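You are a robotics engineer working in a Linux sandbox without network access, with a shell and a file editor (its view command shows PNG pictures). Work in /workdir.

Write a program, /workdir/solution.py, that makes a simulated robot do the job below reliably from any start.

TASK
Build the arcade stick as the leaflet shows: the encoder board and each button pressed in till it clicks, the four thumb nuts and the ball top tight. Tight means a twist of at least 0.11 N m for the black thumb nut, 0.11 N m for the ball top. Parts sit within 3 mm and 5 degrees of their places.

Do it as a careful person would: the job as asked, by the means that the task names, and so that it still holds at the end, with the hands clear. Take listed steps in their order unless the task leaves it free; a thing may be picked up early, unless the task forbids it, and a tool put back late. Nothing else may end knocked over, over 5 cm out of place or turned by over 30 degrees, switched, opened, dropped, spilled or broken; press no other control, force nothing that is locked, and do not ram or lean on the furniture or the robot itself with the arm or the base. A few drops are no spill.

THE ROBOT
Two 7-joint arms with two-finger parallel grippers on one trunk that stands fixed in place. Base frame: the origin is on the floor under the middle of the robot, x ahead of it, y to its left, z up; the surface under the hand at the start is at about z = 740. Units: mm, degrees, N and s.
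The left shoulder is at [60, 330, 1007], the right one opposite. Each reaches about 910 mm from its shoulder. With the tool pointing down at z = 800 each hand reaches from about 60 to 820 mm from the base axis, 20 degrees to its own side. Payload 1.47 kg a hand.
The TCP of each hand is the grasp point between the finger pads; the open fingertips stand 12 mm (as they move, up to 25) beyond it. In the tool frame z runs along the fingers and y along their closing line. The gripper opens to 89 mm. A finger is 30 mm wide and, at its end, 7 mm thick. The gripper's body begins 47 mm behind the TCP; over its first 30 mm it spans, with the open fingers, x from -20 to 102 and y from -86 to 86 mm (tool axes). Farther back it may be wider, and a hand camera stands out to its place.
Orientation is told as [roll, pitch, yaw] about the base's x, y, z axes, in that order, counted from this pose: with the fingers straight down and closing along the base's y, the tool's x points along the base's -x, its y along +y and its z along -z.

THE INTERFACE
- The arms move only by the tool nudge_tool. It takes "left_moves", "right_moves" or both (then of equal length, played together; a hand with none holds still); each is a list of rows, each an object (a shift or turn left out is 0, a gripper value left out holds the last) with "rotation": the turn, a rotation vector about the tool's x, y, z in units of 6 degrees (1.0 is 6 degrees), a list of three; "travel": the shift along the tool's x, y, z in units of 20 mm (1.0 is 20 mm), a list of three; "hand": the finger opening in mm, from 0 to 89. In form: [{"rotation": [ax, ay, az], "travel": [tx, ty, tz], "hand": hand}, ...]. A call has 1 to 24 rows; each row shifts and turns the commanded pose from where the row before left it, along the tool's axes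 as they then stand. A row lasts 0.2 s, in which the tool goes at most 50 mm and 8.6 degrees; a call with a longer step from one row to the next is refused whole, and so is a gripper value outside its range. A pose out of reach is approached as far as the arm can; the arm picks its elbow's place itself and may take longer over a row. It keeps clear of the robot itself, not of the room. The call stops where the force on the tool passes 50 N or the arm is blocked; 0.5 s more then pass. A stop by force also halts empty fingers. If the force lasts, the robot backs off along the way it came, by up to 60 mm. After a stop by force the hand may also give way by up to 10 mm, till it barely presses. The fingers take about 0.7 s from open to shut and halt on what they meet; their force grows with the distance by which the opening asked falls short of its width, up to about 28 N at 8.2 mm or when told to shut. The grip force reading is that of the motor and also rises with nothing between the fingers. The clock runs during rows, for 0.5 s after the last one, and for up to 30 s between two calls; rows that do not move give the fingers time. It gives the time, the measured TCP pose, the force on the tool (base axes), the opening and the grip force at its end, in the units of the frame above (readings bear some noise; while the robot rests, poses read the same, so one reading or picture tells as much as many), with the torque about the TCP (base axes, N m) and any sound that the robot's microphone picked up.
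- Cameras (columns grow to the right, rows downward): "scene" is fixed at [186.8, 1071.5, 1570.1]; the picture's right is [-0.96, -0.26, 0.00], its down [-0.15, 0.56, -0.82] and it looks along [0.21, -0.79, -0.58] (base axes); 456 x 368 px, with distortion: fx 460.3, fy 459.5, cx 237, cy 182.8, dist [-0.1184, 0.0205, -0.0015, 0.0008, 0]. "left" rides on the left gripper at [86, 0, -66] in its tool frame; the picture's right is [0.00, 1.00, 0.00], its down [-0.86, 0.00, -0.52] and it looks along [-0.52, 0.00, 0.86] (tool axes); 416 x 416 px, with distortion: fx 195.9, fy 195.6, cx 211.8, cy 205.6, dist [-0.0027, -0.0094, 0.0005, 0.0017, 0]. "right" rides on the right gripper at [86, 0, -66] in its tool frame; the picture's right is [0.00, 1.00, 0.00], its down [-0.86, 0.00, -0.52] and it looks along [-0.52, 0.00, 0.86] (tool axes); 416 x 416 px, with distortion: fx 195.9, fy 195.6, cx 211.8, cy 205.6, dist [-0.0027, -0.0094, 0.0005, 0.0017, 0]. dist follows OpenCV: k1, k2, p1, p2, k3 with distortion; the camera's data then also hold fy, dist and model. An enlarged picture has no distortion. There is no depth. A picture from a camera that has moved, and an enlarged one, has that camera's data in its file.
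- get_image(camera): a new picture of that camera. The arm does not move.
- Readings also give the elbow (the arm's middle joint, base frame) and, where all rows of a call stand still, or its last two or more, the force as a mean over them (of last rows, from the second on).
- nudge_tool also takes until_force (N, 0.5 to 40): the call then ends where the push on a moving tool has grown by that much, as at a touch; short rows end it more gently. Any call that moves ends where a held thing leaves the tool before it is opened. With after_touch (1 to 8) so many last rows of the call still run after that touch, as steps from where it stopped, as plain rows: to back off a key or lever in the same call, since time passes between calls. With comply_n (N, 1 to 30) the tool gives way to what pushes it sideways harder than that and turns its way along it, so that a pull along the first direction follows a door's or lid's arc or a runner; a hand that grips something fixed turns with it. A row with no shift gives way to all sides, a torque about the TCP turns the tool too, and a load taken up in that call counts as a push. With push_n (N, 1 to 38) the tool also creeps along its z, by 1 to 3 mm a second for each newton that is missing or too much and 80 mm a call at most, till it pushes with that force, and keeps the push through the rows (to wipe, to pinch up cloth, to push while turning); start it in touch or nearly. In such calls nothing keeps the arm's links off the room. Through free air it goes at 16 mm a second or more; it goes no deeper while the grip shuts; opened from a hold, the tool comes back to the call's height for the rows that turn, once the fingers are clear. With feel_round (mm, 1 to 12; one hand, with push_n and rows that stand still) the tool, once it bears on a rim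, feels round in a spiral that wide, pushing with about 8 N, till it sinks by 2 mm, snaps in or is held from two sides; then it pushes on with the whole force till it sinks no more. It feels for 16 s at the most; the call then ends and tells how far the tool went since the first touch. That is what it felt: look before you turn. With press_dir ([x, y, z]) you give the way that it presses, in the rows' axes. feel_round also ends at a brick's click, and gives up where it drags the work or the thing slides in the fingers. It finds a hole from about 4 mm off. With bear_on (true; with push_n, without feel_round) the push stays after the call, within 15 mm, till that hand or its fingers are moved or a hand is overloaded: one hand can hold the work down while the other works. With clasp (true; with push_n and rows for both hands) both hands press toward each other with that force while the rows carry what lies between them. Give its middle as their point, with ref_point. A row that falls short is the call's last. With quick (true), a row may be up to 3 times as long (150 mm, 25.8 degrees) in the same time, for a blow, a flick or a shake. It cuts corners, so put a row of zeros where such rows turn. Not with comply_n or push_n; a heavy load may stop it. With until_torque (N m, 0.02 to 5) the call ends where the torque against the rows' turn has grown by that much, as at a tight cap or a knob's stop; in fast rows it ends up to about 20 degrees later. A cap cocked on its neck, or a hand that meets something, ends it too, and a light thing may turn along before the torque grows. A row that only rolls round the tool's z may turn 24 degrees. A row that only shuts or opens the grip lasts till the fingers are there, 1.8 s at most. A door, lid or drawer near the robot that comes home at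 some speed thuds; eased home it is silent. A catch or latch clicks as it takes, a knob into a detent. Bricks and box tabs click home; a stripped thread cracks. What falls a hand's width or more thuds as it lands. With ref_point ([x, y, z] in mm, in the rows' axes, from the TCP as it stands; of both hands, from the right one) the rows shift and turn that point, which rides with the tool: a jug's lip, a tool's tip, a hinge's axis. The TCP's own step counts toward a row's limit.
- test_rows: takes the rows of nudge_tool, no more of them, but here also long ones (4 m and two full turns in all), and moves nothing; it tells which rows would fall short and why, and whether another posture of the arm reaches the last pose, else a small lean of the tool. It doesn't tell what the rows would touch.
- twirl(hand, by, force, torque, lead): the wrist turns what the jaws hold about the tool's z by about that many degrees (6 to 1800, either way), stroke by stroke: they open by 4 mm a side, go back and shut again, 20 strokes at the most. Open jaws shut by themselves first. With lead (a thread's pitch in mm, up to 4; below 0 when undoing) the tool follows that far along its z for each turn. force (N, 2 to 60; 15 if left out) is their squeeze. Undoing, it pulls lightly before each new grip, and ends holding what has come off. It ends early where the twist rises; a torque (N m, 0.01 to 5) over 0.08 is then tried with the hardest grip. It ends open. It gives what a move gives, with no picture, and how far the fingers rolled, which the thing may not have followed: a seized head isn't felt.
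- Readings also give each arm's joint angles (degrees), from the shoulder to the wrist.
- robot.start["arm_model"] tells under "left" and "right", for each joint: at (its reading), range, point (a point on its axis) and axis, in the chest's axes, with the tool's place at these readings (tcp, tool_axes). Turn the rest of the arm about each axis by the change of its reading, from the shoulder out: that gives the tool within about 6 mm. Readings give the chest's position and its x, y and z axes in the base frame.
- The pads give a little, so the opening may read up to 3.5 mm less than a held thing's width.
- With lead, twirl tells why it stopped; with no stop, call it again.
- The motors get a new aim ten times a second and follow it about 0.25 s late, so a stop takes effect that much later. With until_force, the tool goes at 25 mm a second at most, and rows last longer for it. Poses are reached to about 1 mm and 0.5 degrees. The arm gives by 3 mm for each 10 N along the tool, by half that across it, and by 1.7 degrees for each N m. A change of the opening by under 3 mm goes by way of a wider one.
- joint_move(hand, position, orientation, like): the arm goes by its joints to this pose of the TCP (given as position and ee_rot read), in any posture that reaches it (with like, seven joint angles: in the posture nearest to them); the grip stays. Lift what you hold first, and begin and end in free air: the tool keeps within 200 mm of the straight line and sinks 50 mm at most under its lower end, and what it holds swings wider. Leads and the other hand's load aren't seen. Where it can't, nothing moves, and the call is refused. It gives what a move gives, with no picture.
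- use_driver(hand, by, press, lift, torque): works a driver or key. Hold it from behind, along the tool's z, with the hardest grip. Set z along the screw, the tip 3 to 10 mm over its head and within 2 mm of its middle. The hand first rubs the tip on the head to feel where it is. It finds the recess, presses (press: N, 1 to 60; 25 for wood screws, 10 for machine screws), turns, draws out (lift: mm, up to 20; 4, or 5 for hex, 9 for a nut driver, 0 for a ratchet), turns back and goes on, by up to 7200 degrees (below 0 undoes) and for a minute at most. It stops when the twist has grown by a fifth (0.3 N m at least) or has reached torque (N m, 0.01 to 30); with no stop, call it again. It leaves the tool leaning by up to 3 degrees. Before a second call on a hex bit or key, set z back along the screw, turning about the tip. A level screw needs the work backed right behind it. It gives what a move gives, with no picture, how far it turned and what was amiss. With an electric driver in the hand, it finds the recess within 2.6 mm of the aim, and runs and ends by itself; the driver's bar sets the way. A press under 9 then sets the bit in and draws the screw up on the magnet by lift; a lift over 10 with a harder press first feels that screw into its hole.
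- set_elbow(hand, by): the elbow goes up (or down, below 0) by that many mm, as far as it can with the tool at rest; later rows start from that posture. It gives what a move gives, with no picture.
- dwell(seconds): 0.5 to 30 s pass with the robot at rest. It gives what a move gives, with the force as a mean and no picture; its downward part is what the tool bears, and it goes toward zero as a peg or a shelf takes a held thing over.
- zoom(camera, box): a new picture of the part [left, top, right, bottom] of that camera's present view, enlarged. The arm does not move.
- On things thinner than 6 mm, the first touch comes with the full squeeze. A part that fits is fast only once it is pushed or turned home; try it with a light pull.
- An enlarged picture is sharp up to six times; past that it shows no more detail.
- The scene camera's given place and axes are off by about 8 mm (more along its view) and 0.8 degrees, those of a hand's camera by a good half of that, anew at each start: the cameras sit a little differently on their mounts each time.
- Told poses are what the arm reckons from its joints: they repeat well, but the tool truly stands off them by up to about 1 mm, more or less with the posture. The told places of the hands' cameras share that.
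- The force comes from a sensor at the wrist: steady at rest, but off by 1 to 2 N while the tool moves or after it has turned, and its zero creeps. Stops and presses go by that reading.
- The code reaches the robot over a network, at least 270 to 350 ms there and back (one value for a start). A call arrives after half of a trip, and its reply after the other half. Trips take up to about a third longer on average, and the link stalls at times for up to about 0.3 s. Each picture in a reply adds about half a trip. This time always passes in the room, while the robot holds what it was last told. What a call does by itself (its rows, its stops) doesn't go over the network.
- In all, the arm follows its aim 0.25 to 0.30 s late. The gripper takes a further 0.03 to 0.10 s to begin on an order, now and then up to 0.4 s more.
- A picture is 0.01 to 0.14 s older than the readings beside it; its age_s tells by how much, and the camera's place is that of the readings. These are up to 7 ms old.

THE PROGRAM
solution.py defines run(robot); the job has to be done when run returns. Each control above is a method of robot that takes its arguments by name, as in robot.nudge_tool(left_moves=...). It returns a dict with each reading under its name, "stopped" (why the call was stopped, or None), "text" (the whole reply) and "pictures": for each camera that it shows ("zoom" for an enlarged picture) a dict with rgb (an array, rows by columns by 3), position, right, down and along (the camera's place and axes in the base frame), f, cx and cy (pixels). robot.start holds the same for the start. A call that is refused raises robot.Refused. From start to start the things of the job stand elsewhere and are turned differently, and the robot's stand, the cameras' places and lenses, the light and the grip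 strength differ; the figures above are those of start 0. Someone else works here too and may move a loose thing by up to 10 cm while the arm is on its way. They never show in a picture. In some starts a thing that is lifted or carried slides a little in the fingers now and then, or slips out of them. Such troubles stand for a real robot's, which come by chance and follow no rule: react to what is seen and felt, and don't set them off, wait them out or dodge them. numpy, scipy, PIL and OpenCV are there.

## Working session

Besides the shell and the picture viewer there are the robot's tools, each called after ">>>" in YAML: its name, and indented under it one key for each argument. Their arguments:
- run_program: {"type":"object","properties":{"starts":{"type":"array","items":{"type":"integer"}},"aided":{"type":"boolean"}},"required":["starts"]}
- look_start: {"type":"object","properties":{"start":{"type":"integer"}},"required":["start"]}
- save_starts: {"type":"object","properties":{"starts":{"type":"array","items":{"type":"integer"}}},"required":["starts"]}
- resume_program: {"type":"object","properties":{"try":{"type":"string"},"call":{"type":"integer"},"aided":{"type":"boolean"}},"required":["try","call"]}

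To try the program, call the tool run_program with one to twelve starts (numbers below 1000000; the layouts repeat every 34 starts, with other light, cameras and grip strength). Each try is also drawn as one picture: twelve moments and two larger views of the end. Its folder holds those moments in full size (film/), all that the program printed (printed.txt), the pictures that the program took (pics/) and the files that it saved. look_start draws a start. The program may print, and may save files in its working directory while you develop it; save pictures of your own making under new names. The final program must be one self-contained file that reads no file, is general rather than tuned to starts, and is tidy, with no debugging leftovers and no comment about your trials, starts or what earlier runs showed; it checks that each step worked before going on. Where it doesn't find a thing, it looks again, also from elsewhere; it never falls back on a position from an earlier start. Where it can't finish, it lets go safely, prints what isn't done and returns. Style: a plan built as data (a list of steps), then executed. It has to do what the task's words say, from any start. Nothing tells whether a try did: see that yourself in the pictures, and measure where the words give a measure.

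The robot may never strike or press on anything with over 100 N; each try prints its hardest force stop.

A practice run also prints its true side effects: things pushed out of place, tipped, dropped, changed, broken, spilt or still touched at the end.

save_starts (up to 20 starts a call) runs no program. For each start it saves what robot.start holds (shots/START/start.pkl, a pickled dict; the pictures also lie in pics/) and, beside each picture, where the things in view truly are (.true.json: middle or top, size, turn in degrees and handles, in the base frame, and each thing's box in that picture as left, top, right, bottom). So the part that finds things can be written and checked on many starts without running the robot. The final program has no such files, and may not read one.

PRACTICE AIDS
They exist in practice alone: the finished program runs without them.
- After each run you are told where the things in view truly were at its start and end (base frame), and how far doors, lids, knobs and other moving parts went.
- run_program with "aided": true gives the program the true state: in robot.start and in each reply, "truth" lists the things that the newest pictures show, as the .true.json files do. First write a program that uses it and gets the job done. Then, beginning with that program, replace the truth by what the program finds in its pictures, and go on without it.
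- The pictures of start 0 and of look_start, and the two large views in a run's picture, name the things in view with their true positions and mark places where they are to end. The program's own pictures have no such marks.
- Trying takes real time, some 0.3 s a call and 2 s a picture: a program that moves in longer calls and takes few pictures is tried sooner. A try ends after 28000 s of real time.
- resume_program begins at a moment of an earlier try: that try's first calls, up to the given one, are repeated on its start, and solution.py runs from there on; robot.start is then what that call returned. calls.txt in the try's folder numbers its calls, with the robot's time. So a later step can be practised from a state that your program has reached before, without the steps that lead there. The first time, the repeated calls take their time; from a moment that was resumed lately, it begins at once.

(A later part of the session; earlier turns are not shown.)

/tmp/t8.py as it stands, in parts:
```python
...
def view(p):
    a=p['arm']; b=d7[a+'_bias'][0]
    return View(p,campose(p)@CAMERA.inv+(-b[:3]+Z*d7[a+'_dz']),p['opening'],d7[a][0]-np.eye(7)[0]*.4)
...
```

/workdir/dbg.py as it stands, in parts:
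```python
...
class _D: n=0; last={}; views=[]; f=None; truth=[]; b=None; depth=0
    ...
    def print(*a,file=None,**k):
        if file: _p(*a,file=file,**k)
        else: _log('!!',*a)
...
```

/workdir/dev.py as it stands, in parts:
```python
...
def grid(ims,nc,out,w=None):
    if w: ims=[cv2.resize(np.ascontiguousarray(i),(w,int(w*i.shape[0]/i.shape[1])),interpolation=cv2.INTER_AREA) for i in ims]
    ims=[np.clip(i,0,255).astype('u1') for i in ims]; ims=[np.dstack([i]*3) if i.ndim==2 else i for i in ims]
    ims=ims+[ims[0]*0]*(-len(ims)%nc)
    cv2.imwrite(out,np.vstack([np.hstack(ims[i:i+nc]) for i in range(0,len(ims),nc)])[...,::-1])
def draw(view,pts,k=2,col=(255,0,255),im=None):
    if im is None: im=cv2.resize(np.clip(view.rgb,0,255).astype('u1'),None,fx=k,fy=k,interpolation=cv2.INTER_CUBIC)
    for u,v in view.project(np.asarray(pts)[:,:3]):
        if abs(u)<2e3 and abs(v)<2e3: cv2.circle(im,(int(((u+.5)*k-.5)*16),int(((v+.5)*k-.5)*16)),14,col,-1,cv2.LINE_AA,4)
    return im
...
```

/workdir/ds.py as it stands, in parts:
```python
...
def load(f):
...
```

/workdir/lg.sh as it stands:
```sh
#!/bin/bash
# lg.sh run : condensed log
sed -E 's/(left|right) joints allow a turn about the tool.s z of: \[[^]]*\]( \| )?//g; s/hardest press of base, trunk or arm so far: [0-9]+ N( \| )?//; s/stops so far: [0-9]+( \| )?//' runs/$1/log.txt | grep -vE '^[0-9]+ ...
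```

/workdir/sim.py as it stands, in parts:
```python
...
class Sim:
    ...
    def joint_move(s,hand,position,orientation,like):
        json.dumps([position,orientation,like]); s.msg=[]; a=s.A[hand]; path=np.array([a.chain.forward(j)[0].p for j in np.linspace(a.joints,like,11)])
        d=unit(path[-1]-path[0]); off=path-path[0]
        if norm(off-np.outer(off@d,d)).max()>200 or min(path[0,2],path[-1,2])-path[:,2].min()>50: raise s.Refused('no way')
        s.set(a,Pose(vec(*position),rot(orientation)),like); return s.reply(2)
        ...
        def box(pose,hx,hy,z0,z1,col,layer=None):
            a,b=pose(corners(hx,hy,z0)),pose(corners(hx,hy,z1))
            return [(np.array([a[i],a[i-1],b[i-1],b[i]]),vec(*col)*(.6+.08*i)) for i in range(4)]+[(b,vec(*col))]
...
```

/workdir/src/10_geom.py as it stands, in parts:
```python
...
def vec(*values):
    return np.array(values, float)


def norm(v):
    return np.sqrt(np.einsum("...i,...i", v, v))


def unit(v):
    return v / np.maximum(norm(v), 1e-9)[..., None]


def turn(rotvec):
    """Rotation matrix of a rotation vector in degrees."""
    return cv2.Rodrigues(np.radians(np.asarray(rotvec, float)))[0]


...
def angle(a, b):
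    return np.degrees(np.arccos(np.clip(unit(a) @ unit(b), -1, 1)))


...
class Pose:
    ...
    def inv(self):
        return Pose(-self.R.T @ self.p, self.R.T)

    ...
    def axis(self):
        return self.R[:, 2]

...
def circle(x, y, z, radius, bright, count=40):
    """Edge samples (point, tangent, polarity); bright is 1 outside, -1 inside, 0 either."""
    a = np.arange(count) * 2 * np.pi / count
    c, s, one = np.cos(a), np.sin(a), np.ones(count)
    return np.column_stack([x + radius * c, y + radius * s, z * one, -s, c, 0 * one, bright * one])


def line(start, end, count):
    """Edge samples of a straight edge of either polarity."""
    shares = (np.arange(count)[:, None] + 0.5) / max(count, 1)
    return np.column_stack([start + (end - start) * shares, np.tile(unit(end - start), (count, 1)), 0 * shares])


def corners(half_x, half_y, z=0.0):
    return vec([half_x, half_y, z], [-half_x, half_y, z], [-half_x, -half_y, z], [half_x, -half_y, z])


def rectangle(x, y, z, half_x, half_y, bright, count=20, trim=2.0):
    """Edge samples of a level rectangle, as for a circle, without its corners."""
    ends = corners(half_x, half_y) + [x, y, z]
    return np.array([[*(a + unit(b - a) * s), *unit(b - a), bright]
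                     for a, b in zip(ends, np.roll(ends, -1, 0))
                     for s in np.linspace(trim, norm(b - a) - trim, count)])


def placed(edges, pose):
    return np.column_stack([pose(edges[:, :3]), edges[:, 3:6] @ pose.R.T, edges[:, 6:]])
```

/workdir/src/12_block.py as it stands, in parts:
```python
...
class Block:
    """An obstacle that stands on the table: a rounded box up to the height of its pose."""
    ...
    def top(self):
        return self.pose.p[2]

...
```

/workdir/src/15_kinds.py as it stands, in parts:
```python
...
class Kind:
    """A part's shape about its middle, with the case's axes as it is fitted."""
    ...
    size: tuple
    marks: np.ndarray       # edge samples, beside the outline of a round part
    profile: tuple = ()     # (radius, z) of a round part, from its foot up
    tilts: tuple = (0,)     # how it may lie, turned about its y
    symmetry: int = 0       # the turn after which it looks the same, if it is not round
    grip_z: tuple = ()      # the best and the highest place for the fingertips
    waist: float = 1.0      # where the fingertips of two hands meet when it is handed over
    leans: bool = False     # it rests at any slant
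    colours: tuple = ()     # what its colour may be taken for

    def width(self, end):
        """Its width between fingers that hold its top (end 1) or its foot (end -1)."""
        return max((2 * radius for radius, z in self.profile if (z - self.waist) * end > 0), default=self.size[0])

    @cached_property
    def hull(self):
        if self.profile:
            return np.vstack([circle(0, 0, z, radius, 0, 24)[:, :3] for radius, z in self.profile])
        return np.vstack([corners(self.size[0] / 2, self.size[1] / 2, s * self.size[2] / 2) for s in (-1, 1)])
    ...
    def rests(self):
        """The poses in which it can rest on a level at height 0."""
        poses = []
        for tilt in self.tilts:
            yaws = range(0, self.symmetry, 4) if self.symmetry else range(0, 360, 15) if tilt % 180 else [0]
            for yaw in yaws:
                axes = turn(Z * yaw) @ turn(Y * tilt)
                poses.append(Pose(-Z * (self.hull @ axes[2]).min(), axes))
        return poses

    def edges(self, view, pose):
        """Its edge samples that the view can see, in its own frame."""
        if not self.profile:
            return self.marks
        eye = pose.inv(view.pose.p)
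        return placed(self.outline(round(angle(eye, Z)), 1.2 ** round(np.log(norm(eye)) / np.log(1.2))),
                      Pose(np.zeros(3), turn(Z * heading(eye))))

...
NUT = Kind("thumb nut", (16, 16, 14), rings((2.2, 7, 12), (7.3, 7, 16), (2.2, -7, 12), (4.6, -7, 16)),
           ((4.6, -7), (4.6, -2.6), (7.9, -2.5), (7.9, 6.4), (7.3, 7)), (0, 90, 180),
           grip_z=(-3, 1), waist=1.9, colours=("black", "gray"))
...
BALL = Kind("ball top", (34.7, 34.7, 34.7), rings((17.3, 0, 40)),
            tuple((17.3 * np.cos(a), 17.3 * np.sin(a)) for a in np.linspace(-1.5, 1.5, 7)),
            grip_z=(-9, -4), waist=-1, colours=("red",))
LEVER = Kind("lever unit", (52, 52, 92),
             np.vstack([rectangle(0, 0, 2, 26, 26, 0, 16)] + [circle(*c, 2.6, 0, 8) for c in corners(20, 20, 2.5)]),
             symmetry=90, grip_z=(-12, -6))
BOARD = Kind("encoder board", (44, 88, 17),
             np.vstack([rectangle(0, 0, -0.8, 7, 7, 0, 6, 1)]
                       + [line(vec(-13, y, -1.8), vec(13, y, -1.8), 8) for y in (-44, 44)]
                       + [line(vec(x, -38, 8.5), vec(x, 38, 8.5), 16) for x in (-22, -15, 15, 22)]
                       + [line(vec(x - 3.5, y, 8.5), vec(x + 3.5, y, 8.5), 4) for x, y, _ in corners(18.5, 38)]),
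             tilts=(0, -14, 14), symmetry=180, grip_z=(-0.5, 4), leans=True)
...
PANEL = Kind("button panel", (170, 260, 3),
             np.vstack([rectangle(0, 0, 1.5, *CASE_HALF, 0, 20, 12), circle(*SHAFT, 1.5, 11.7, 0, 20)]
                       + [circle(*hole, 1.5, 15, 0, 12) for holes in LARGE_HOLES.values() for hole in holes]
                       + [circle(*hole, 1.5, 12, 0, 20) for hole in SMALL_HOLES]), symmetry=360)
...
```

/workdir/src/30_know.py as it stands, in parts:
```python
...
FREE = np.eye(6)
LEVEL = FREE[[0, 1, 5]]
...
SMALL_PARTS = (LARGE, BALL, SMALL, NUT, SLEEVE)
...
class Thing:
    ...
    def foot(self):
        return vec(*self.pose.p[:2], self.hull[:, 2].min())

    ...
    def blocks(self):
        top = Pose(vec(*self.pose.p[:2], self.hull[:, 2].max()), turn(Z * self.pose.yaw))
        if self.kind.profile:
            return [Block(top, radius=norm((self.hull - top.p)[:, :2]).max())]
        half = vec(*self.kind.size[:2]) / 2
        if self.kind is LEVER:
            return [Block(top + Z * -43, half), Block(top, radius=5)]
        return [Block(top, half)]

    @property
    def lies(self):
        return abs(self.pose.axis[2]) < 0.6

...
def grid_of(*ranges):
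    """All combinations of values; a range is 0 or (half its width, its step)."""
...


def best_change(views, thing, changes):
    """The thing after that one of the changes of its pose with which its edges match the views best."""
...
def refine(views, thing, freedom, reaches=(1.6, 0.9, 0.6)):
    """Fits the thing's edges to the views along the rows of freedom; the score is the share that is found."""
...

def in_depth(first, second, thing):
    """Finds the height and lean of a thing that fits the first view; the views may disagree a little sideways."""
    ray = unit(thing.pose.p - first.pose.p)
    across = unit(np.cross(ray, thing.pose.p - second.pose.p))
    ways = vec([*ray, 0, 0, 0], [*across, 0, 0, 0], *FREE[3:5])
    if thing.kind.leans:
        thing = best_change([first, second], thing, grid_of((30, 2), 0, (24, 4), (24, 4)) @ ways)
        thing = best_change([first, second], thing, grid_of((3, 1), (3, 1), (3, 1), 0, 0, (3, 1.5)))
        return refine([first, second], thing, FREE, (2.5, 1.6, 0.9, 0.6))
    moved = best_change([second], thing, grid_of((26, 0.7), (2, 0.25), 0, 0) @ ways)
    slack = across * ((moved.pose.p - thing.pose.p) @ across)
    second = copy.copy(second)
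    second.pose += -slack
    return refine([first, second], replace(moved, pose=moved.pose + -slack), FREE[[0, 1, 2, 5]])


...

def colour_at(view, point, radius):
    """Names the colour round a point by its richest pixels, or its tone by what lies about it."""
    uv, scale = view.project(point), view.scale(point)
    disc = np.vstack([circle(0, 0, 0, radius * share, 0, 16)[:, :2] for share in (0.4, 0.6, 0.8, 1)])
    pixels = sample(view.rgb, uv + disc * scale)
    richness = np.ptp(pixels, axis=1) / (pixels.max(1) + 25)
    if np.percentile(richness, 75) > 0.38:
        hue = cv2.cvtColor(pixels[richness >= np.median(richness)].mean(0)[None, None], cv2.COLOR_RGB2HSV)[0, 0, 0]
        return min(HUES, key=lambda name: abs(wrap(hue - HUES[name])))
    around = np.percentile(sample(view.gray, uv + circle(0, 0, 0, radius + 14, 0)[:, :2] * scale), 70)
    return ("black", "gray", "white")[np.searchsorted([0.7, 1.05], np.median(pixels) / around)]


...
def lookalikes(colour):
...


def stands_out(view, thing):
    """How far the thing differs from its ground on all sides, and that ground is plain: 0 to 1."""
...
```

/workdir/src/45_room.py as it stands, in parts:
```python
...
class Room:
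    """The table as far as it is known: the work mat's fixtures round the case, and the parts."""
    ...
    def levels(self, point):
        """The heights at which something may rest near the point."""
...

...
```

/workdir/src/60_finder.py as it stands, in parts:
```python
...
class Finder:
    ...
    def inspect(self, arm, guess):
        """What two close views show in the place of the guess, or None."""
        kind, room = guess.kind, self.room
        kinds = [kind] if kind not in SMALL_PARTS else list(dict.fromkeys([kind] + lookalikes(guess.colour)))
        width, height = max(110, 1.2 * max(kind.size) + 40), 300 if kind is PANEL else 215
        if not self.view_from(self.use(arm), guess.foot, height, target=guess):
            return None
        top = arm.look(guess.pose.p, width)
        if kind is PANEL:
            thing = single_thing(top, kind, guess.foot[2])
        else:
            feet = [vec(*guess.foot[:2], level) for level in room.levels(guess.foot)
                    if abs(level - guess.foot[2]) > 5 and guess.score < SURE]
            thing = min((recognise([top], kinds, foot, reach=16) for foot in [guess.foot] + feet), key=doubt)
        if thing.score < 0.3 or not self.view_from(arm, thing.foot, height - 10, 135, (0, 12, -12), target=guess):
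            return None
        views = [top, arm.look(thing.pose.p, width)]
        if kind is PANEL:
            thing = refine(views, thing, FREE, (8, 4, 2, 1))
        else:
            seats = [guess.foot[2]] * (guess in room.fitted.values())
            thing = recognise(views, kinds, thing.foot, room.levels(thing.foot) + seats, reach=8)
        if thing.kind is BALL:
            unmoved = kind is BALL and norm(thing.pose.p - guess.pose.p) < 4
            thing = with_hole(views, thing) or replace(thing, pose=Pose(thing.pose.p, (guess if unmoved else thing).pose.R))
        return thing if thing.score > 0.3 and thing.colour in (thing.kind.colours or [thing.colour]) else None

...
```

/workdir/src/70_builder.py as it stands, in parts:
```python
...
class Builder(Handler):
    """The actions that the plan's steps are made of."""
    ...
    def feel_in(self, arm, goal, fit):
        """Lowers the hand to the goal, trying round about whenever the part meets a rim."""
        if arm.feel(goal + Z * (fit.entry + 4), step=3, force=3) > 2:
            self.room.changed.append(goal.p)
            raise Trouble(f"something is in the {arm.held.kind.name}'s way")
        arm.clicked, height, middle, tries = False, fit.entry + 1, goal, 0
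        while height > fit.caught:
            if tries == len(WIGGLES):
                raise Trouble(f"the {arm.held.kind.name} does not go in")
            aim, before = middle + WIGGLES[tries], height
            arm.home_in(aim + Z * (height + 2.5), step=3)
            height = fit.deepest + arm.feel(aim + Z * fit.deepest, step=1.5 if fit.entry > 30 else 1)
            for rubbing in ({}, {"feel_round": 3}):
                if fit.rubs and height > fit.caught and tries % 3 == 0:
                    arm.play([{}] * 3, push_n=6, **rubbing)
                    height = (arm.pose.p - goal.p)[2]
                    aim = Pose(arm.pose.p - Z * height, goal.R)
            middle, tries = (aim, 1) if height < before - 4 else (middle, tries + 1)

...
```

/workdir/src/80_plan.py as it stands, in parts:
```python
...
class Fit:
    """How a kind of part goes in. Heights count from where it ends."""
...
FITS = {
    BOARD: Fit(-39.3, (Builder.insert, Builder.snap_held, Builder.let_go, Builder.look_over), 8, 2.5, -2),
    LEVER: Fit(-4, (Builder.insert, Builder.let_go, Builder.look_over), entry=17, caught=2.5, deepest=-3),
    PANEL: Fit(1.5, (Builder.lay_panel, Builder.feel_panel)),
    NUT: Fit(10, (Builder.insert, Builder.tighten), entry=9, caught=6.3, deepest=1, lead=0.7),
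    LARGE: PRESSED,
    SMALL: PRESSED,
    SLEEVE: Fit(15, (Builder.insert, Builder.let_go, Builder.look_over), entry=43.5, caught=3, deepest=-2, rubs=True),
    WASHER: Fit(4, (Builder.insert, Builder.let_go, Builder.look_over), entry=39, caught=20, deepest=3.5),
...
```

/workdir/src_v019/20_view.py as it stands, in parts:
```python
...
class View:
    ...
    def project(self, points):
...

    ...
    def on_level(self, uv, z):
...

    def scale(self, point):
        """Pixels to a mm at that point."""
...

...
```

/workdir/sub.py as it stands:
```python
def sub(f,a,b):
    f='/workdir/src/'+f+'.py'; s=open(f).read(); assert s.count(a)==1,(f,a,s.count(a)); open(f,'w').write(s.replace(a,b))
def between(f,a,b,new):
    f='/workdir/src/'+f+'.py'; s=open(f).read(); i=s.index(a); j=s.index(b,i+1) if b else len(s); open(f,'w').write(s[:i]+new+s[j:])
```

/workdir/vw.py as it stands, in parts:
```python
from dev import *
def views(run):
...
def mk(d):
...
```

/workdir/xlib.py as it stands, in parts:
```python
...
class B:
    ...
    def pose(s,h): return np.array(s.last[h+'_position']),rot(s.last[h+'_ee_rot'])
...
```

```bash
cd /workdir && cat > g.sh <<'EOF'
#!/bin/bash
# g.sh run from to : terse log
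./lg.sh $1 260 | awk -v a=$2 -v b=$3 '$1>=a && $1<=b' | grep -vE "${V:-> (scan|take)|still|feel|None}" | sed -E 's/ F\[[^]]*\]//; s/best_grasp (.) <[^>]*> ->/grasp \1 /; s/inspect (.) <[^>]*> -> </insp \1 </; s/(in_fingers|with_hole) ([^ ]+) <[^>]*> ->/\1 \2/; s/  +/ /g; s/\[ /[/g; s/joint_move.*moved/jm/; s/; the commanded pose.*//; s/fit the //; s/ j3=-?[0-9]{1,2}$//' | cut -c1-${W:-150}; echo
EOF
chmod +x g.sh; ./g.sh 024_start33 717 760; V='> scan' ./g.sh 024_start24 688 740; V=zzz ./g.sh 024_start11 750 757; ./g.sh 024_start28 1180 1191;  ./g.sh 024_start28 1295 1304; grep -c REFUSED runs/024_*/log.txt | tr '\n' ' '; grep -h 'hand_over' runs/024_*/log.txt | wc -l
```

```text
717 1967s insp L <blue large [220.6 -236.9 755.7] t82 0.44> TRUE[button [-0.4 0.1 0.7] t82] 
717 1967s grasp L G([205.5 -237. 776.7]y0.3t8 c3.8 gap11.1 o44) 
726 1989s > hand_over L
726 1989s > carry L [413.8 -109.7 795.9]y0.3t0
730 2002s in_fingers v730 <blue large [414.5 -110.1 946.1] t89 0.74> TRUE[button [0.5 -0.1 0.1] t90] 
739 2023s > hand_over R
739 2023s > carry R [413.8 -109.7 795.9]y-90.3t0
739 2023s REFUSED jm [414. -135. 896.] [-0. -0. 180.]
746 2039s in_fingers v746 <blue large [413.9 -110.5 946.9] t90 0.74> TRUE[button [0.9 0.5 0.9] t91] 
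755 2059s > set_down L
755 2059s > carry L [392.9 -86.6 821.2]y90.0t0
755 2059s REFUSED jm [414. -83. 898.] [-0. -0. 180.]

694 1754s feel R [451.1 -44.7 838.2]y149.6t0 -> 4.15 at [-0.1 0.2 4.1]
694 1754s probe R [451.1 -44.7 816.8] 15 3 -> 1.15 
695 1755s nudge_tool heard: snap 
699 1760s > move_case [482.5 52.9 806. ]y-0.2t0
699 1760s ===== green large button at (8, -97) cpu 74
703 1765s insp R <green large [469.2 -145.5 764. ] t180 0.59> TRUE[button [1.2 -1.5 0. ] t0] 
703 1765s grasp R G([469.2 -145.5 789.2]y150.2t0 c0.0 gap6.7 o41) 
705 1771s feel R [469.2 -145.5 819.2]y150.2t0 -> -0.17 at [0.3 0.2 -0.2]
706 1771s still (v706) [1. 0.1 0. ] 0.53
708 1776s feel R [469.2 -145.5 789.2]y150.2t0 -> 0.53 at [0.3 0.3 0.5]
708 1776s > take R <green large [469.2 -145.5 764. ] t180 1.00> 29.60
709 1777s !! green large button at (8, -97): the fingers did not close on the large button
709 1777s > recover 
718 1791s insp R <green large [469. -145.1 764. ] t0 0.70> TRUE[button [1. -1.1 0. ] t0] 
718 1791s grasp R G([469. -145.1 789.3]y-165.1t0 c0.1 gap5.5 o44) 
720 1797s feel R [469. -145.1 819.3]y-165.1t0 -> 0.03 at [-0.5 0.1 0. ]
721 1797s still (v721) [0.7 0.6 0. ] 0.70
723 1802s feel R [469. -145.1 789.3]y-165.1t0 -> 0.93 at [0.2 0.4 0.9]
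723 1802s > take R <green large [469. -145.1 764. ] t0 1.00> 33.20
725 1805s > carry R [490.4 -44.6 862.6]y-165.5t0
728 1809s in_fingers v728 <green large [490.1 -44.8 835.7] t1 0.84> TRUE[button [1.1 -0.8 -0.3] t0] 
729 1812s feel R [490.4 -44.6 852.6]y-165.5t0 -> -0.85 at [0.4 -0.2 -0.9]
731 1816s feel R [490.4 -44.6 842.6]y-165.5t0 -> 1.45 at [-0.1 0.2 1.4]
738 1829s feel R [490.1 -44.7 838.2]y-165.5t0 -> 4.25 at [0.6 0.4 4.2]
738 1829s probe R [490.1 -44.7 816.8] 15 3 -> 1.25 
739 1830s nudge_tool heard: snap 

754 1692s ELBOW nudge_tool [np.float64(319.05857663416134), np.float64(74.95857663416135)]
755 1692s inspect R <black shaft [244.2 -458.6 747. ] t90 0.34> -> None 
755 1692s > scan -170 -200 290
757 1696s > scan 0 -400 290

1184 2693s insp R <gray shaft [543.2 -235.8 765.8] t90 0.31> 
1184 2693s grasp R G([543.2 -219.9 787.9]y-90.0t0 c10.6 gap-0.3 o25) 
1191 2708s !! shaft sleeve at (-4, 78): the fingers did not close on the shaft sleeve
1191 2708s > recover 

1300 2910s insp L <gray shaft [475.9 521.7 758.1] t90 0.31> 
1300 2910s grasp L G([491.8 521.7 780.2]y-180.0t0 c81.2 gap-9.0 o25) 
1304 2920s !! shaft sleeve at (-4, 78): the way to the shaft sleeve is blocked
1304 2920s > recover 

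runs/024_start11/log.txt:0 runs/024_start13/log.txt:0 runs/024_start16/log.txt:0 runs/024_start21/log.txt:0 runs/024_start22/log.txt:0 runs/024_start24/log.txt:4 runs/024_start28/log.txt:22 runs/024_start3/log.txt:0 runs/024_start32/log.txt:0 runs/024_start33/log.txt:19 runs/024_start7/log.txt:1 runs/024_start8/log.txt:0 11
```

```bash
cd /workdir && export OMP_NUM_THREADS=1 OPENBLAS_NUM_THREADS=1; cp -r src src_v024
cat dev.py | head -40; cat > t.py <<'EOF'
from vw import *
V=views('024_start21')
print([t for t in V[103]['truth'] if 'lever' in t['name']])
EOF
python3 t.py
```

```text
import glob,pickle,sys
for _f in sorted(glob.glob('/workdir/src/[0-9]*.py')): exec(compile(open(_f).read(),_f,'exec'))
def rot(e): return Rotation.from_euler('xyz',e,degrees=True).as_matrix()@TOOL_DOWN
def campose(p):
    u,_,vt=np.linalg.svd(np.array([p['right'],p['down'],p['along']]).T); return Pose(np.array(p['position']),u@vt)
def grid(ims,nc,out,w=None):
    if w: ims=[cv2.resize(np.ascontiguousarray(i),(w,int(w*i.shape[0]/i.shape[1])),interpolation=cv2.INTER_AREA) for i in ims]
    ims=[np.clip(i,0,255).astype('u1') for i in ims]; ims=[np.dstack([i]*3) if i.ndim==2 else i for i in ims]
    ims=ims+[ims[0]*0]*(-len(ims)%nc)
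    cv2.imwrite(out,np.vstack([np.hstack(ims[i:i+nc]) for i in range(0,len(ims),nc)])[...,::-1])
def draw(view,pts,k=2,col=(255,0,255),im=None):
    if im is None: im=cv2.resize(np.clip(view.rgb,0,255).astype('u1'),None,fx=k,fy=k,interpolation=cv2.INTER_CUBIC)
    for u,v in view.project(np.asarray(pts)[:,:3]):
        if abs(u)<2e3 and abs(v)<2e3: cv2.circle(im,(int(((u+.5)*k-.5)*16),int(((v+.5)*k-.5)*16)),14,col,-1,cv2.LINE_AA,4)
    return im
np.set_printoptions(precision=2,suppress=True,linewidth=170)
[{'name': 'lever unit', 'centre': [597.0, 119.0, 777.0], 'size': [52.0, 52.0, 92.0], 'yaw': -180.0, 'tilt': 90, 'foot_top_z': [751.0, 803.0]}]
```

```bash
cd /workdir && export OMP_NUM_THREADS=1 OPENBLAS_NUM_THREADS=1; cat > t.py <<'EOF'
from vw import *
V=views('024_start21'); vs=[mk(V[103]),mk(V[105])]
def side(x,hy,z0,z1,n):
    return placed(rectangle((z0+z1)/2,0,-x,(z1-z0)/2,hy,0,n,1),Pose(np.zeros(3),turn(Y*-90)))
m=np.vstack([line(vec(-26,-26,z),vec(-26,26,z),10) for z in(-24,-19,20,24)]+[line(vec(-24,y,-19),vec(-24,y,20),10) for y in(-24,24)]+[line(vec(0,y,28),vec(0,y,56),8) for y in(-4.5,4.5)]+[side(-26,15,-15,-3,5)])
K=Kind('x',(52,52,48),m)
t=Thing(K,Pose(vec(575,118,777),turn(Z*5)@turn(Y*90)))
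t=best_change(vs,t,grid_of((5,1),(5,1),0,0,0,(10,1))); t=refine(vs,t,FREE,(2,1.6,.9)); print(t.pose.p,t.pose.axis,t.score)
grid([draw(v,placed(m,t.pose),k=1) for v in vs],2,'my/m.png',700)
EOF
python3 t.py
```

```text
[575.3  115.39 775.78] [ 0.99  0.17 -0.02] 0.3378201753395477
```

View /workdir/my/m.png

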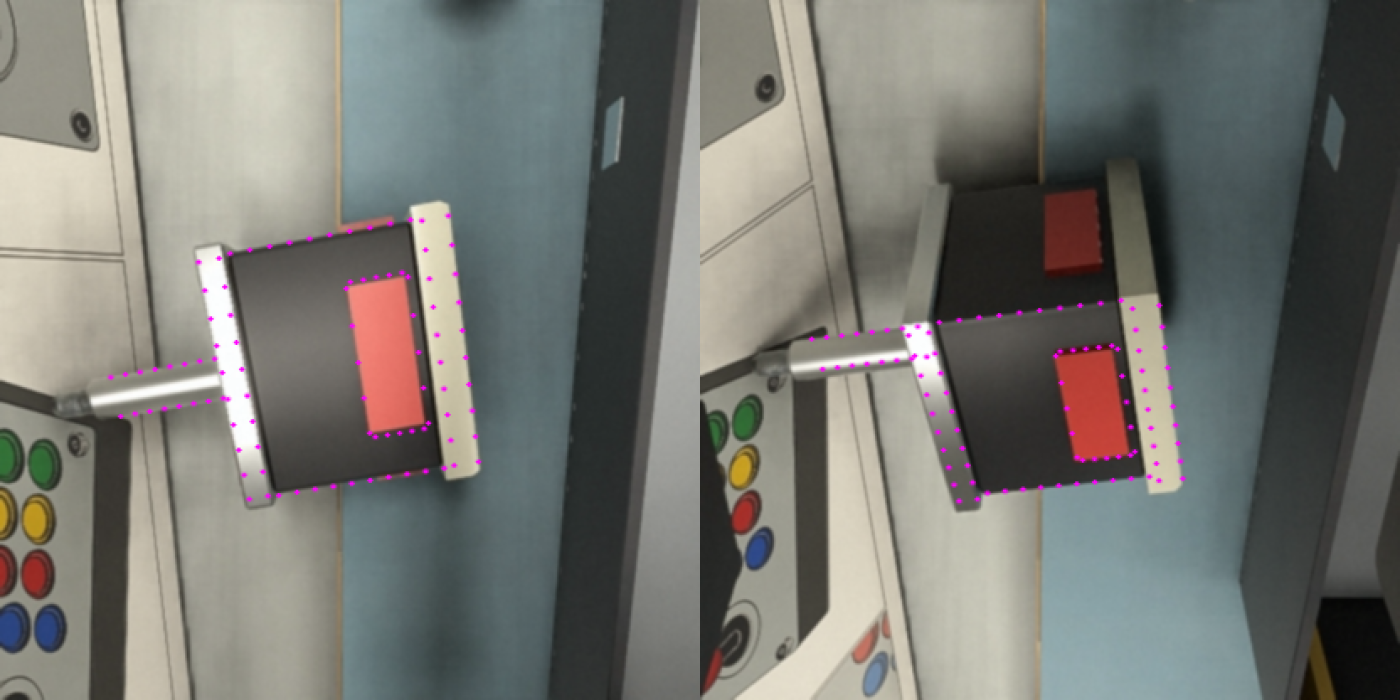

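```bash
cd /workdir && export OMP_NUM_THREADS=1 OPENBLAS_NUM_THREADS=1; cat > t.py <<'EOF'
from vw import *
V=views('024_start21'); vs=[mk(V[103]),mk(V[105])]
def side(x,hy,z0,z1,n):
    return placed(rectangle((z0+z1)/2,0,-x,(z1-z0)/2,hy,0,n,1),Pose(np.zeros(3),turn(Y*-90)))
def sc(p):
    a,b,c,d,e,f,g=p
    m=np.vstack([line(vec(-26,-26,z),vec(-26,26,z),10) for z in(-24,a,b,24)]+[line(vec(-c,y,-18),vec(-c,y,20),10) for y in(-c,c)]+[line(vec(0,y,30),vec(0,y,56),8) for y in(-4.5,4.5)]+[side(g,d,e,f,5)])
    K=Kind('x',(52,52,48),m)
    t=Thing(K,Pose(vec(575.3,115.4,777),turn(Z*10)@turn(Y*90)))
    return refine(vs,t,FREE,(2,1.6,.9))
p=vec(-18,20,24,14,-15,-4,-26)
for _ in range(3):
    for i in range(7):
        p=max((p+np.eye(7)[i]*d for d in(0,-1,-.5,.5,1)),key=lambda q:sc(q).score)
t=sc(p);print(p,t.pose.p,t.pose.axis,t.score)
EOF
python3 t.py; sed -n 1,200p sim.py | grep -n -iE 'lever|tilt' 
```

```text
[-17.   19.   23.5  14.  -14.5  -3.  -26. ] [575.05 115.66 776.56] [ 0.99  0.16 -0.04] 0.6617819218052127
4:KS={'lever unit':LEVER,'button panel':PANEL,'shaft sleeve':SLEEVE,'dust washer':WASHER,'encoder board':BOARD,'black thumb nut':NUT,'large button':LARGE}
16:            k=KS[t['name']]; R=turn(Z*(t['yaw']+(90 if k in(BOARD,PANEL) else 0)))@turn(Y*t['tilt']*(k is not BOARD))
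36:        if t.kind.profile and t.kind is not BALL: a=angle(t.pose.axis,Z); t.pose=Pose(t.pose.p,turn(Z*heading(t.pose.axis))@turn(Y*min(t.kind.tilts,key=lambda x:abs(x-a))))
66:                a.obj=None; a.opening=0; R=Rotation.random(random_state=s.rng.integers(1e6)).as_matrix() if t.kind is BALL else turn(Z*s.rng.uniform(0,360))@turn(Y*s.rng.choice(t.kind.tilts)*(t.kind is not BOARD))
121:        for t in sorted(s.T,key=lambda t:t.hull[:,2].max() if t.kind is not LEVER else t.pose.p[2]):
129:            elif k is LEVER: ps=box(p,26,26,-46,2,(50,50,50))+[disc(p,*q,2.6,(180,180,180)) for q in corners(20,20,2.5)]
146:        return dict(truth=[dict(name=t.kind.name,centre=t.pose.p,tilt=round(angle(t.pose.axis,Z))) for t in s.T],pictures=dict(zoom=dict(rgb=im,f=f,cx=c[0],cy=c[1],position=cam.p,right=cam.R[:,0],down=cam.R[:,1],along=cam.R[:,2])))
```

```bash
cd /workdir && sed -n 8,140p sim.py | cut -c1-260
```

```text
    def __init__(s,n,slip,seed):
        s.rng=np.random.default_rng(seed); s.slip=slip; s.start=pickle.load(open(f'/workdir/shots/{n}/start.pkl','rb')); s.st=dict(s.start); s.t=0
        s.A={k:Arm(s,k) for k in('left','right')}
        T=json.load(open(glob.glob(f'/workdir/shots/{n}/pics/*scene.true.json')[0]))['things']
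        s.case=Pose([vec(*t['centre'][:2],806)+[25,-290,0] for t in T if 'panel' in t['name']][0]); s.room=Room(s.case,list(s.A.values()))
        for a in s.A.values(): a.chain.corner=vec(-1e4,-1e4); a.obj=None
        cols=[c for c in LARGE_HOLES for _ in (0,1)]; s.T=[]
        for t in T:
            k=KS[t['name']]; R=turn(Z*(t['yaw']+(90 if k in(BOARD,PANEL) else 0)))@turn(Y*t['tilt']*(k is not BOARD))
            s.T.append(Thing(k,Pose(vec(*t['centre'])+Z*(k is PANEL)*.5,R),cols.pop() if k is LARGE else 'black',1.))
        for k,c in [(LARGE,c) for c in cols]+[(SMALL,'white')]*2+[(BALL,'red')]:
            while True:
                p=s.case([s.rng.uniform(-170,120),s.rng.uniform(-380,-170),0])
                if all(norm((p-t.pose.p)[:2])>60 for t in s.T) and len(s.room.levels(p))==1: break
            s.T.append(Thing(k,Pose(p,Rotation.random(random_state=seed).as_matrix() if k is BALL and seed%2 else np.eye(3)),c,1.))
        for t in s.T:
            t.state=0
            if t.kind is not PANEL: s.drop(t)
    def seat(s,t,tol=1.2):
        for st in FULL:
            if st.kind is t.kind and norm((s.case(st.seat.p)-t.pose(Z*-17*(t.kind is BALL)))[:2])<tol and t.pose.axis[2]>.98: return st
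    def support(s,t):
        st=s.seat(t)
        if st: return s.case(st.seat.p)[2]+{NUT:4.5-t.state*.7/360,BALL:6-t.state/360,LARGE:1.3*(not t.state),SMALL:1.3*(not t.state)}.get(t.kind,0)
        st=s.seat(t,6)
        if st: return s.case(st.seat.p)[2]+st.fit.entry
        return max([0]+[b.top for b in s.room.grounds+[s.room.box(*x) for x in STANDS] if b.aside(t.pose.p)<0])+t.pose.p[2]-t.foot[2]
    def drop(s,t):
        if t.kind.profile and t.kind is not BALL: a=angle(t.pose.axis,Z); t.pose=Pose(t.pose.p,turn(Z*heading(t.pose.axis))@turn(Y*min(t.kind.tilts,key=lambda x:abs(x-a))))
        t.pose=Pose(vec(*t.pose.p[:2],s.support(t)),t.pose.R)
        if t.kind is PANEL and s.seat(t): s.room.fitted[1]=t
    def set(s,a,pose,j=None):
        a.pose=pose; j=a.chain.solve(pose) if j is None else j
        if j is not None: a.joints=np.array(j)
        else:
            tool=a.chain.forward(a.joints)[0]; a.joints[6]+=np.sign(a.chain.axes[6]@a.chain.tool.axis)*turn_of(tool.R.T@pose.R)[2]; s.msg.append('NOIK')
        if a.obj: a.obj.pose=pose@a.hold
    def reply(s,dt,stopped=None,**k):
        s.t+=dt+.35
        for n,a in s.A.items(): s.st.update({n+'_position':a.pose.p.round(2).tolist(),n+'_ee_rot':roll_pitch_yaw(a.pose.R@TOOL_DOWN),n+'_joint angles':a.joints.round(1).tolist(),n+'_gripper_width':a.opening,n+'_elbow':a.chain.forward(a.joints)[1][3]})
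        return dict(s.st,time_s=s.t,stopped=stopped,text='\n'.join(list(dict.fromkeys(s.msg))+[stopped or '']),**k)
    def grip(s,a,w):
        if a.obj:
            if w>a.opening:
                t,a.obj=a.obj,None
                if all(b.obj is not t for b in s.A.values()): s.drop(t)
            else: return
        for t in s.T:
            h=a.pose.inv(t.hull); c=a.pose.inv(t.pose.p); end=-np.sign((a.pose.R.T@t.pose.axis)[2] if abs(t.pose.axis@a.pose.axis)>.6 else (a.pose.R.T@t.pose.axis)[0]*c[0]); wd=t.kind.width(1 if t.kind is BALL else end)
            if t.kind is not PANEL and w<wd<a.opening and abs(c[1])<5 and h[:,0].min()<15 and h[:,0].max()>-15 and h[:,2].min()<fingertip(wd) and c[2]>-40:
                a.obj,a.hold,w=t,a.pose.inv@t.pose+-Y*c[1],wd; a.due=s.rng.uniform(40,250) if s.rng.random()<s.slip else 1e9; a.gone=0
        a.opening=w
    def maybe_slip(s,a,d):
        if a.obj and a.obj.kind is not PANEL:
            a.gone+=d
            if a.gone>a.due:
                t=a.obj; a.due=1e9
                if s.rng.random()<.3: a.hold=a.hold+vec(3,0,2); return
                a.obj=None; a.opening=0; R=Rotation.random(random_state=s.rng.integers(1e6)).as_matrix() if t.kind is BALL else turn(Z*s.rng.uniform(0,360))@turn(Y*s.rng.choice(t.kind.tilts)*(t.kind is not BOARD))
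                t.pose=Pose(t.pose.p+s.rng.normal(0,12,3),R); s.drop(t); s.msg.append(f'heard: thud SIM {t.pose.p.round()} t{angle(t.pose.axis,Z):.0f}'); return True
    def touch(s,a):
        if a.obj: return s.support(a.obj)-a.obj.pose.p[2]+7*(a.obj.kind is PANEL and bool(s.seat(a.obj,6)))
        if a.opening>2: return -1
        tip=a.pose(Z*fingertip(0)); return max([0]+[b.top for b in s.room.walls+s.room.grounds+[b for t in s.T if t.kind.profile for b in t.blocks] if b.aside(tip)<3])-tip[2]
    def joint_move(s,hand,position,orientation,like):
        json.dumps([position,orientation,like]); s.msg=[]; a=s.A[hand]; path=np.array([a.chain.forward(j)[0].p for j in np.linspace(a.joints,like,11)])
        d=unit(path[-1]-path[0]); off=path-path[0]
        if norm(off-np.outer(off@d,d)).max()>200 or min(path[0,2],path[-1,2])-path[:,2].min()>50: raise s.Refused('no way')
        s.set(a,Pose(vec(*position),rot(orientation)),like); return s.reply(2)
    def nudge_tool(s,left_moves=(),right_moves=(),until_force=None,push_n=None,feel_round=None):
        json.dumps([left_moves,right_moves]); s.msg=[]; n=max(len(left_moves),len(right_moves)); assert 1<=n<=24
        s.P0=[t for t in s.T if t.kind is PANEL][0].pose
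        for i in range(n):
            for a,rows in zip(s.A.values(),(left_moves,right_moves)):
                if not rows: continue
                r=rows[i]; tr,ro=vec(*r.get('travel',[0,0,0]))*20,vec(*r.get('rotation',[0,0,0]))*6
                assert norm(tr)<=50 and norm(ro)<=(24 if not tr.any() and not ro[:2].any() else 8.6),(tr,ro)
                z=a.pose.p[2]; s.set(a,a.pose@Pose(tr,turn(ro)),None if i==n-1 else a.joints)
                if 'hand' in r: s.grip(a,r['hand'])
                if s.maybe_slip(a,norm(tr)): s.set(a,a.pose); return s.reply(.2*i+.5,f'stopped in row {i+1}: the held thing left the tool')
                d=s.touch(a)
                if push_n:
                    for t in s.T:
                        if t.kind in(LARGE,SMALL,BOARD) and not t.state and s.seat(t) and norm((t.pose.p-a.pose.p)[:2])<14: t.state=1; s.drop(t); s.msg.append('heard: snap')
                    s.set(a,a.pose+Z*max(s.touch(a),-20))
                elif d>0 and a.pose.p[2]<z:
                    s.set(a,a.pose+Z*d)
                    if until_force: return s.reply(.2*i+.5,'the force on the tool changed by as much as was asked')
                    s.msg.append('BUMP')
            if left_moves and right_moves:
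                L,R=s.A.values(); P=[t for t in s.T if t.kind is PANEL][0]; w=norm(L.pose(Z*fingertip(L.opening))-R.pose(Z*fingertip(R.opening)))
                if i==0 and not L.obj: s.w0=w
                if not L.obj and w<s.w0-9: L.obj,L.hold,s.w1=P,L.pose.inv@P.pose,w
                elif L.obj and w>s.w1+1: L.obj=None; P.pose=s.P0; s.drop(P)
                elif L.obj and s.rng.random()<.03: s.set(L,L.pose); s.set(R,R.pose); return s.reply(1,f'stopped in row {i+1}: the held thing left the tool')
        return s.reply(.2*n+.5)
    def twirl(s,hand,by,force,lead,torque=None):
        json.dumps([by,torque]); s.msg=[]; a=s.A[hand]; s.grip(a,0); t=a.obj; top=2200 if t and s.seat(t) else 1e9
        done=min(by,top-(t.state if t else 0))
        if t: t.state+=done
        s.set(a,a.pose@Pose(Z*lead*abs(done)/360,turn(Z*done))); s.grip(a,a.opening+8)
        if done<by: s.msg.append('stopped: the twist at the wrist rose to the torque asked for')
        return s.reply(9,strokes=2)
    def polys(s):
        out=[]; c=s.case; r=s.room
        def box(pose,hx,hy,z0,z1,col,layer=None):
            a,b=pose(corners(hx,hy,z0)),pose(corners(hx,hy,z1))
            return [(np.array([a[i],a[i-1],b[i-1],b[i]]),vec(*col)*(.6+.08*i)) for i in range(4)]+[(b,vec(*col))]
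        disc=lambda pose,x,y,z,rad,col:(pose(circle(x,y,z,rad,0,32)[:,:3]),vec(*col))
        for ext,lv,col in((TABLE_EXTENT,TABLE,(150,148,138)),(MAT_EXTENT,MAT,(110,150,160))):
            b=r.box(*ext,lv); out+=box(b.pose,*b.half,-11,0,col)
        items=[]
        cs=box(c,85,130,-55,-1,(40,40,60))+[(c(corners(79,124,-1)),vec(20,40,80)),(c(corners(60,110,-33)),vec(22,44,86)),(c(corners(30,30,-33)+[*SHAFT,0]),vec(40,80,140))]
        for t in sorted(s.T,key=lambda t:t.hull[:,2].max() if t.kind is not LEVER else t.pose.p[2]):
            k,p=t.kind,t.pose; col=vec(*COL[t.colour]); eye=p.inv(s.eye)
            if k is BALL:
                ps=[(p(k.edges(s,p)[:,:3]),col)]+[disc(p,0,0,-17,3,col*.4)]*bool(unit(eye)[2]<-.2)
            elif k.profile:
                rg=[p(circle(0,0,z,rad,0,32)[:,:3]) for rad,z in k.profile]; ps=[]; idx=list(range(len(rg)))[::1 if eye[2]>0 else -1]
                for i,j in zip(idx,idx[1:]): ps+=[(np.vstack([rg[i],rg[j]]),col*.7),(rg[j],col)]
                m=k.marks[0 if eye[2]>0 else -17 if k is NUT else -1]; ps.append(disc(p,0,0,m[2],norm(m[:2]),col*.8 if k in(LARGE,SMALL) else (110,130,130)))
            elif k is LEVER: ps=box(p,26,26,-46,2,(50,50,50))+[disc(p,*q,2.6,(180,180,180)) for q in corners(20,20,2.5)]
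            elif k is PANEL: ps=box(p,85,130,-1.5,1.5,(205,205,205))+[disc(p,*h,1.5,rad,(20,45,90)) for h,rad in [(SHAFT,11.7)]+[(h,15) for h in sum(LARGE_HOLES.values(),())]+[(h,12) for h in SMALL_HOLES]]
            else: ps=box(p,22,44,-3.4,-1.8,(20,60,130))+box(p,7,7,-1.8,-.8,(25,25,25))+sum((box(p@Pose(X*x),3.5,38,-1.8,8.5,(230,230,220)) for x in(-18.5,18.5)),[])
            if r.grounds[0].aside(p.p)<0: cs+=ps
            else: items.append((p.p[2],ps))
        for _,ps in sorted(items+[(805,cs)],key=lambda i:i[0]): out+=ps
        return out
    def zoom(s,camera,box):
        json.dumps(box); assert min(box)>=0 and max(box)<=416; s.t+=.6; L=s.start['pictures'][camera]; k=416/(box[2]-box[0]); s.pose=cam=s.A[camera].pose@CAMERA; s.eye=cam.p
        f,c=L['f']*k,(vec(L['cx'],L['cy'])-box[:2])*k; im=np.full((832,832,3),90,'u1')
        for pts,col in s.polys():
            q=cam.inv(pts)
```

```bash
cd /workdir && export OMP_NUM_THREADS=1 OPENBLAS_NUM_THREADS=1; cat > e.py <<'EOF'
from sub import *
# --- kinds
sub('15_kinds','''    colours: tuple = ()     # what its colour may be taken for
''','''    colours: tuple = ()     # what its colour may be taken for
    side_marks: tuple = ()  # edge samples of its side, for when it has fallen over
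''')
sub('15_kinds','''            yaws = range(0, self.symmetry, 4) if self.symmetry else range(0, 360, 15) if tilt % 180 else [0]
            for yaw in yaws:
''','''            for yaw in range(0, 360 if 45 < tilt < 135 else self.symmetry or 1, 4 if self.symmetry else 15):
''')
sub('15_kinds','''            return self.marks
''','''            return np.vstack(self.side_marks) if self.side_marks and pose.axis[2] < 0.7 else self.marks
''')
sub('15_kinds','(7.3, 7)), (0, 90, 180),','(7.3, 7)), (0, 54, 90, 180),')
between('15_kinds','LEVER = Kind(','BOARD = Kind(','''LEVER = Kind("lever unit", (52, 52, 48),
             np.vstack([rectangle(0, 0, 24, 26, 26, 0, 16)] + [circle(*c, 2.6, 0, 8) for c in corners(20, 20, 24.5)]),
             tilts=(0, 90), symmetry=90, grip_z=(10, 16),
             side_marks=(*(line(vec(-26, -26, z), vec(-26, 26, z), 10) for z in (-24, -17, 19, 23.5)),
                         *(line(vec(-24, y, -17), vec(-24, y, 19), 10) for y in (-24, 24)),
                         *(line(vec(0, y, 30), vec(0, y, 56), 8) for y in (-4.5, 4.5)),
                         placed(rectangle(-8.7, 0, 26, 5.7, 14, 0, 5, 1), Pose(np.zeros(3), turn(Y * -90)))))
''')
# --- know
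sub('30_know','''        if self.kind.profile:
            return [Block(top, radius=norm((self.hull - top.p)[:, :2]).max())]
        half = vec(*self.kind.size[:2]) / 2
        if self.kind is LEVER:
            return [Block(top + Z * -43, half), Block(top, radius=5)]
        return [Block(top, half)]
''','''        if self.kind.profile or self.lies:
            return [Block(top, radius=norm((self.hull - top.p)[:, :2]).max())]
        return [Block(top, vec(*self.kind.size[:2]) / 2)] + [Block(top + Z * 44, radius=5)] * (self.kind is LEVER)
''')
sub('30_know','abs(self.pose.axis[2]) < 0.6','abs(self.pose.axis[2]) < 0.5')
between('30_know','def in_depth(','def colour_at(','''def depth_ways(views, thing):
    """Shifts along the first view's sight line and across both sight lines, and the two ways to lean."""
    first, second = (unit(thing.pose.p - view.pose.p) for view in views)
    return vec([*first, 0, 0, 0], [*unit(np.cross(first, second)), 0, 0, 0], *FREE[3:5])


def leaning(views, thing):
    """Finds the height and the lean of a thing that roughly fits the first of two views."""
    thing = best_change(views, thing, grid_of((30, 2), 0, (24, 4), (24, 4)) @ depth_ways(views, thing))
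    thing = best_change(views, thing, grid_of((3, 1), (3, 1), (3, 1), 0, 0, (3, 1.5)))
    return refine(views, thing, FREE, (2.5, 1.6, 0.9, 0.6))


def resting(views, thing, levels):
    """Finds the height of a thing that fits the first of two views, which may disagree a little sideways."""
    first, second, ways = views[0], copy.copy(views[1]), depth_ways(views, thing)
    moved = best_change([second], thing, grid_of((26, 0.7), (2, 0.25), 0, 0) @ ways)
    slack = ways[1, :3] * ((moved.pose.p - thing.pose.p) @ ways[1, :3])
    second.pose += -slack
    thing = refine([first, second], replace(moved, pose=moved.pose + -slack), FREE[[0, 1, 2, 5]])
    rise = min((level - thing.foot[2] for level in levels), key=abs, default=99)
    if abs(rise) > 2.2:
        return replace(thing, score=0.7 * thing.score)
    return replace(thing, pose=Pose(first.on_level(first.project(thing.pose.p), thing.pose.p[2] + rise), thing.pose.R))


def recognise(views, kinds, foot, levels=(), reach=10.0):
    """The best guess at what rests near foot. With two views, guesses that rest on one of the levels go first."""
    first, guesses = views[0], []
    step = np.clip(3 / first.scale(foot), 0.8, 1.4)
    shifts = grid_of((reach, step), (reach, step), 0, 0, 0, 0)
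    for kind in kinds:
        rough = sorted((best_change([first], Thing(kind, rest + foot), shifts) for rest in kind.rests), key=doubt)
        best_of_tilt = {round(thing.pose.axis[2], 1): thing for thing in reversed(rough)}
        guesses += [refine([first], thing, FREE if kind.leans and len(views) == 1 else LEVEL, (2, 1))
                    for thing in dict.fromkeys([*rough[:3], *best_of_tilt.values()])]
    if len(views) == 2:
        things = [resting(views, thing, levels) for thing in guesses if not thing.kind.leans]
        if all(thing.score < 0.45 for thing in things):
            tilted = [leaning(views, thing) for thing in guesses if thing.kind is not BALL]
            things += [replace(thing, score=thing.score * (1 if thing.kind.leans else 0.75)) for thing in tilted]
        guesses = [replace(thing, score=thing.score * (thing.foot[2] > min(levels, default=0) - 9)) for thing in things]
    best = min(guesses, key=doubt)
    return replace(best, colour=colour_at(first, best.pose.p, 0.42 * min(best.kind.size[:2])))


''')
sub('60_finder','max(110, 1.2 * max(kind.size) + 40)','max(110 if kind.profile else 150, 1.2 * max(kind.size) + 40)')
sub('80_plan','LEVER: Fit(-4, (Builder.insert, Builder.let_go, Builder.look_over), entry=17, caught=2.5','LEVER: Fit(-26, (Builder.insert, Builder.let_go, Builder.look_over), entry=17, caught=8')
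sub('80_plan','entry=43.5, caught=3,','entry=43.5, caught=8,')
sub('70_builder','while height > fit.caught:','while height > fit.caught and not arm.clicked:')
import re
s=open('sim.py').read()
s=s.replace("box(p,26,26,-46,2,(50,50,50))+[disc(p,*q,2.6,(180,180,180)) for q in corners(20,20,2.5)]","box(p,26,26,-24,24,(50,50,50))+[disc(p,*q,2.6,(180,180,180)) for q in corners(20,20,24.5)] if not t.lies else [((p@Pose(np.zeros(3),turn(Y*-90)))(corners(hx,hy,z)+X*x),vec(*c)) for x,hx,hy,z,c in((46,22,4.5,0,(220,220,220)),(1,18,24,24,(50,50,50)),(-20.5,3.5,26,26,(220,220,200)),(21.25,2.25,26,26,(220,220,220)),(-8.7,5.7,14,26,(200,60,60)))]")
s=s.replace("if t.kind.profile and t.kind is not BALL: a=angle","if t.kind not in(BALL,BOARD,PANEL) and (t.kind.profile or t.lies): a=angle")
open('sim.py','w').write(s)
EOF
python3 e.py; cat > ev.py <<'EOF'
# re-evaluates recorded close inspections: ev.py run...
from vw import *
import re,time
K={k.name.split()[0]:k for k in FITS}
def room_of(run,n):
    S=pickle.load(open(f'runs/{run}/states.pkl','rb')); st=max((s for s in S.values() if s['n']<=n),key=lambda s:s['n'])
    KK={k.name:k for k in FITS}; th=lambda t:Thing(KK[t[0]],Pose(np.array(t[1]),np.array(t[2])),t[3],t[4])
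    r=Room(Pose(*map(np.array,st['mat'])),[]); r.case=Pose(*map(np.array,st['case'])); r.fitted={k:th(t) for k,t in st['fitted'].items()}; r.loose=[th(t) for t in st['loose']]; return r
def pairs(run):
    V=views(run); ks=sorted(V); last=0
    for l in open(f'runs/{run}/log.txt'):
        m=re.match(r'(\d+) \d+s inspect (.) <(\w*) (\w+) \[([^]]*)\] t(\d+) ([\d.]+)> -> (.*)',l)
        n=int(l.split()[0]) if l[0].isdigit() else last
        if m:
            vs=[k for k in ks if last<k<=n and V[k]['f']>600]
            if len(vs)>=2 and m[4]!='button': yield n,[mk(V[k]) for k in vs[-2:]],Thing(K[m[4]],Pose(vec(*map(float,m[5].split())),turn(Y*int(m[6]))),m[3],float(m[7])),m[8],V[vs[-1]]['truth']
        last=n
def redo(run,n,vs,guess):
    room=room_of(run,n); kind=guess.kind
    if kind is LEVER and run<'025': guess.pose+=Z*-22
    kinds=[kind] if kind not in SMALL_PARTS else list(dict.fromkeys([kind]+lookalikes(guess.colour)))
    feet=[vec(*guess.foot[:2],l) for l in room.levels(guess.foot) if abs(l-guess.foot[2])>5 and guess.score<1]
    t=min((recognise(vs[:1],kinds,f,reach=16) for f in [guess.foot]+feet),key=doubt)
    return room,recognise(vs,kinds,t.foot,room.levels(t.foot)+[guess.foot[2]]*(guess.score==1),reach=8)
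if __name__=='__main__':
  for run in sys.argv[1:]:
    for n,vs,g,old,T in pairs(run):
        room,t=redo(run,n,vs,g)
        tr=[f"{x['name'].split()[-1]} t{x['tilt']} d{norm(t.pose.p-x['centre']):.1f}" for x in T or [] if norm(t.pose.p-x['centre'])<(30 if t.kind is LEVER else 12)]
        print(run[9:],n,t.colour,t.kind.name.split()[0],*room.mat.inv(t.pose.p).round().astype(int),f't{angle(t.pose.axis,Z):.0f} {t.score:.2f} so{stands_out(vs[0],t):.2f} so{stands_out(vs[1],t):.2f} old',(re.findall(r'([\d.]+)>',old) or ['-'])[0],*tr)
EOF
time (python3 ev.py 024_start{11,21,33,16} > my/ev1.txt & python3 ev.py 024_start{28,24,7,3,32,13,8,22} > my/ev2.txt; wait); cat my/ev[12].txt | wc -l; cat my/ev[12].txt | awk '$9>=0.3 && $9<0.56'
```

```text
Still running in the background as job /tmp/bash_jobs.1000/78363e2ef1ea (pid 7495).
```

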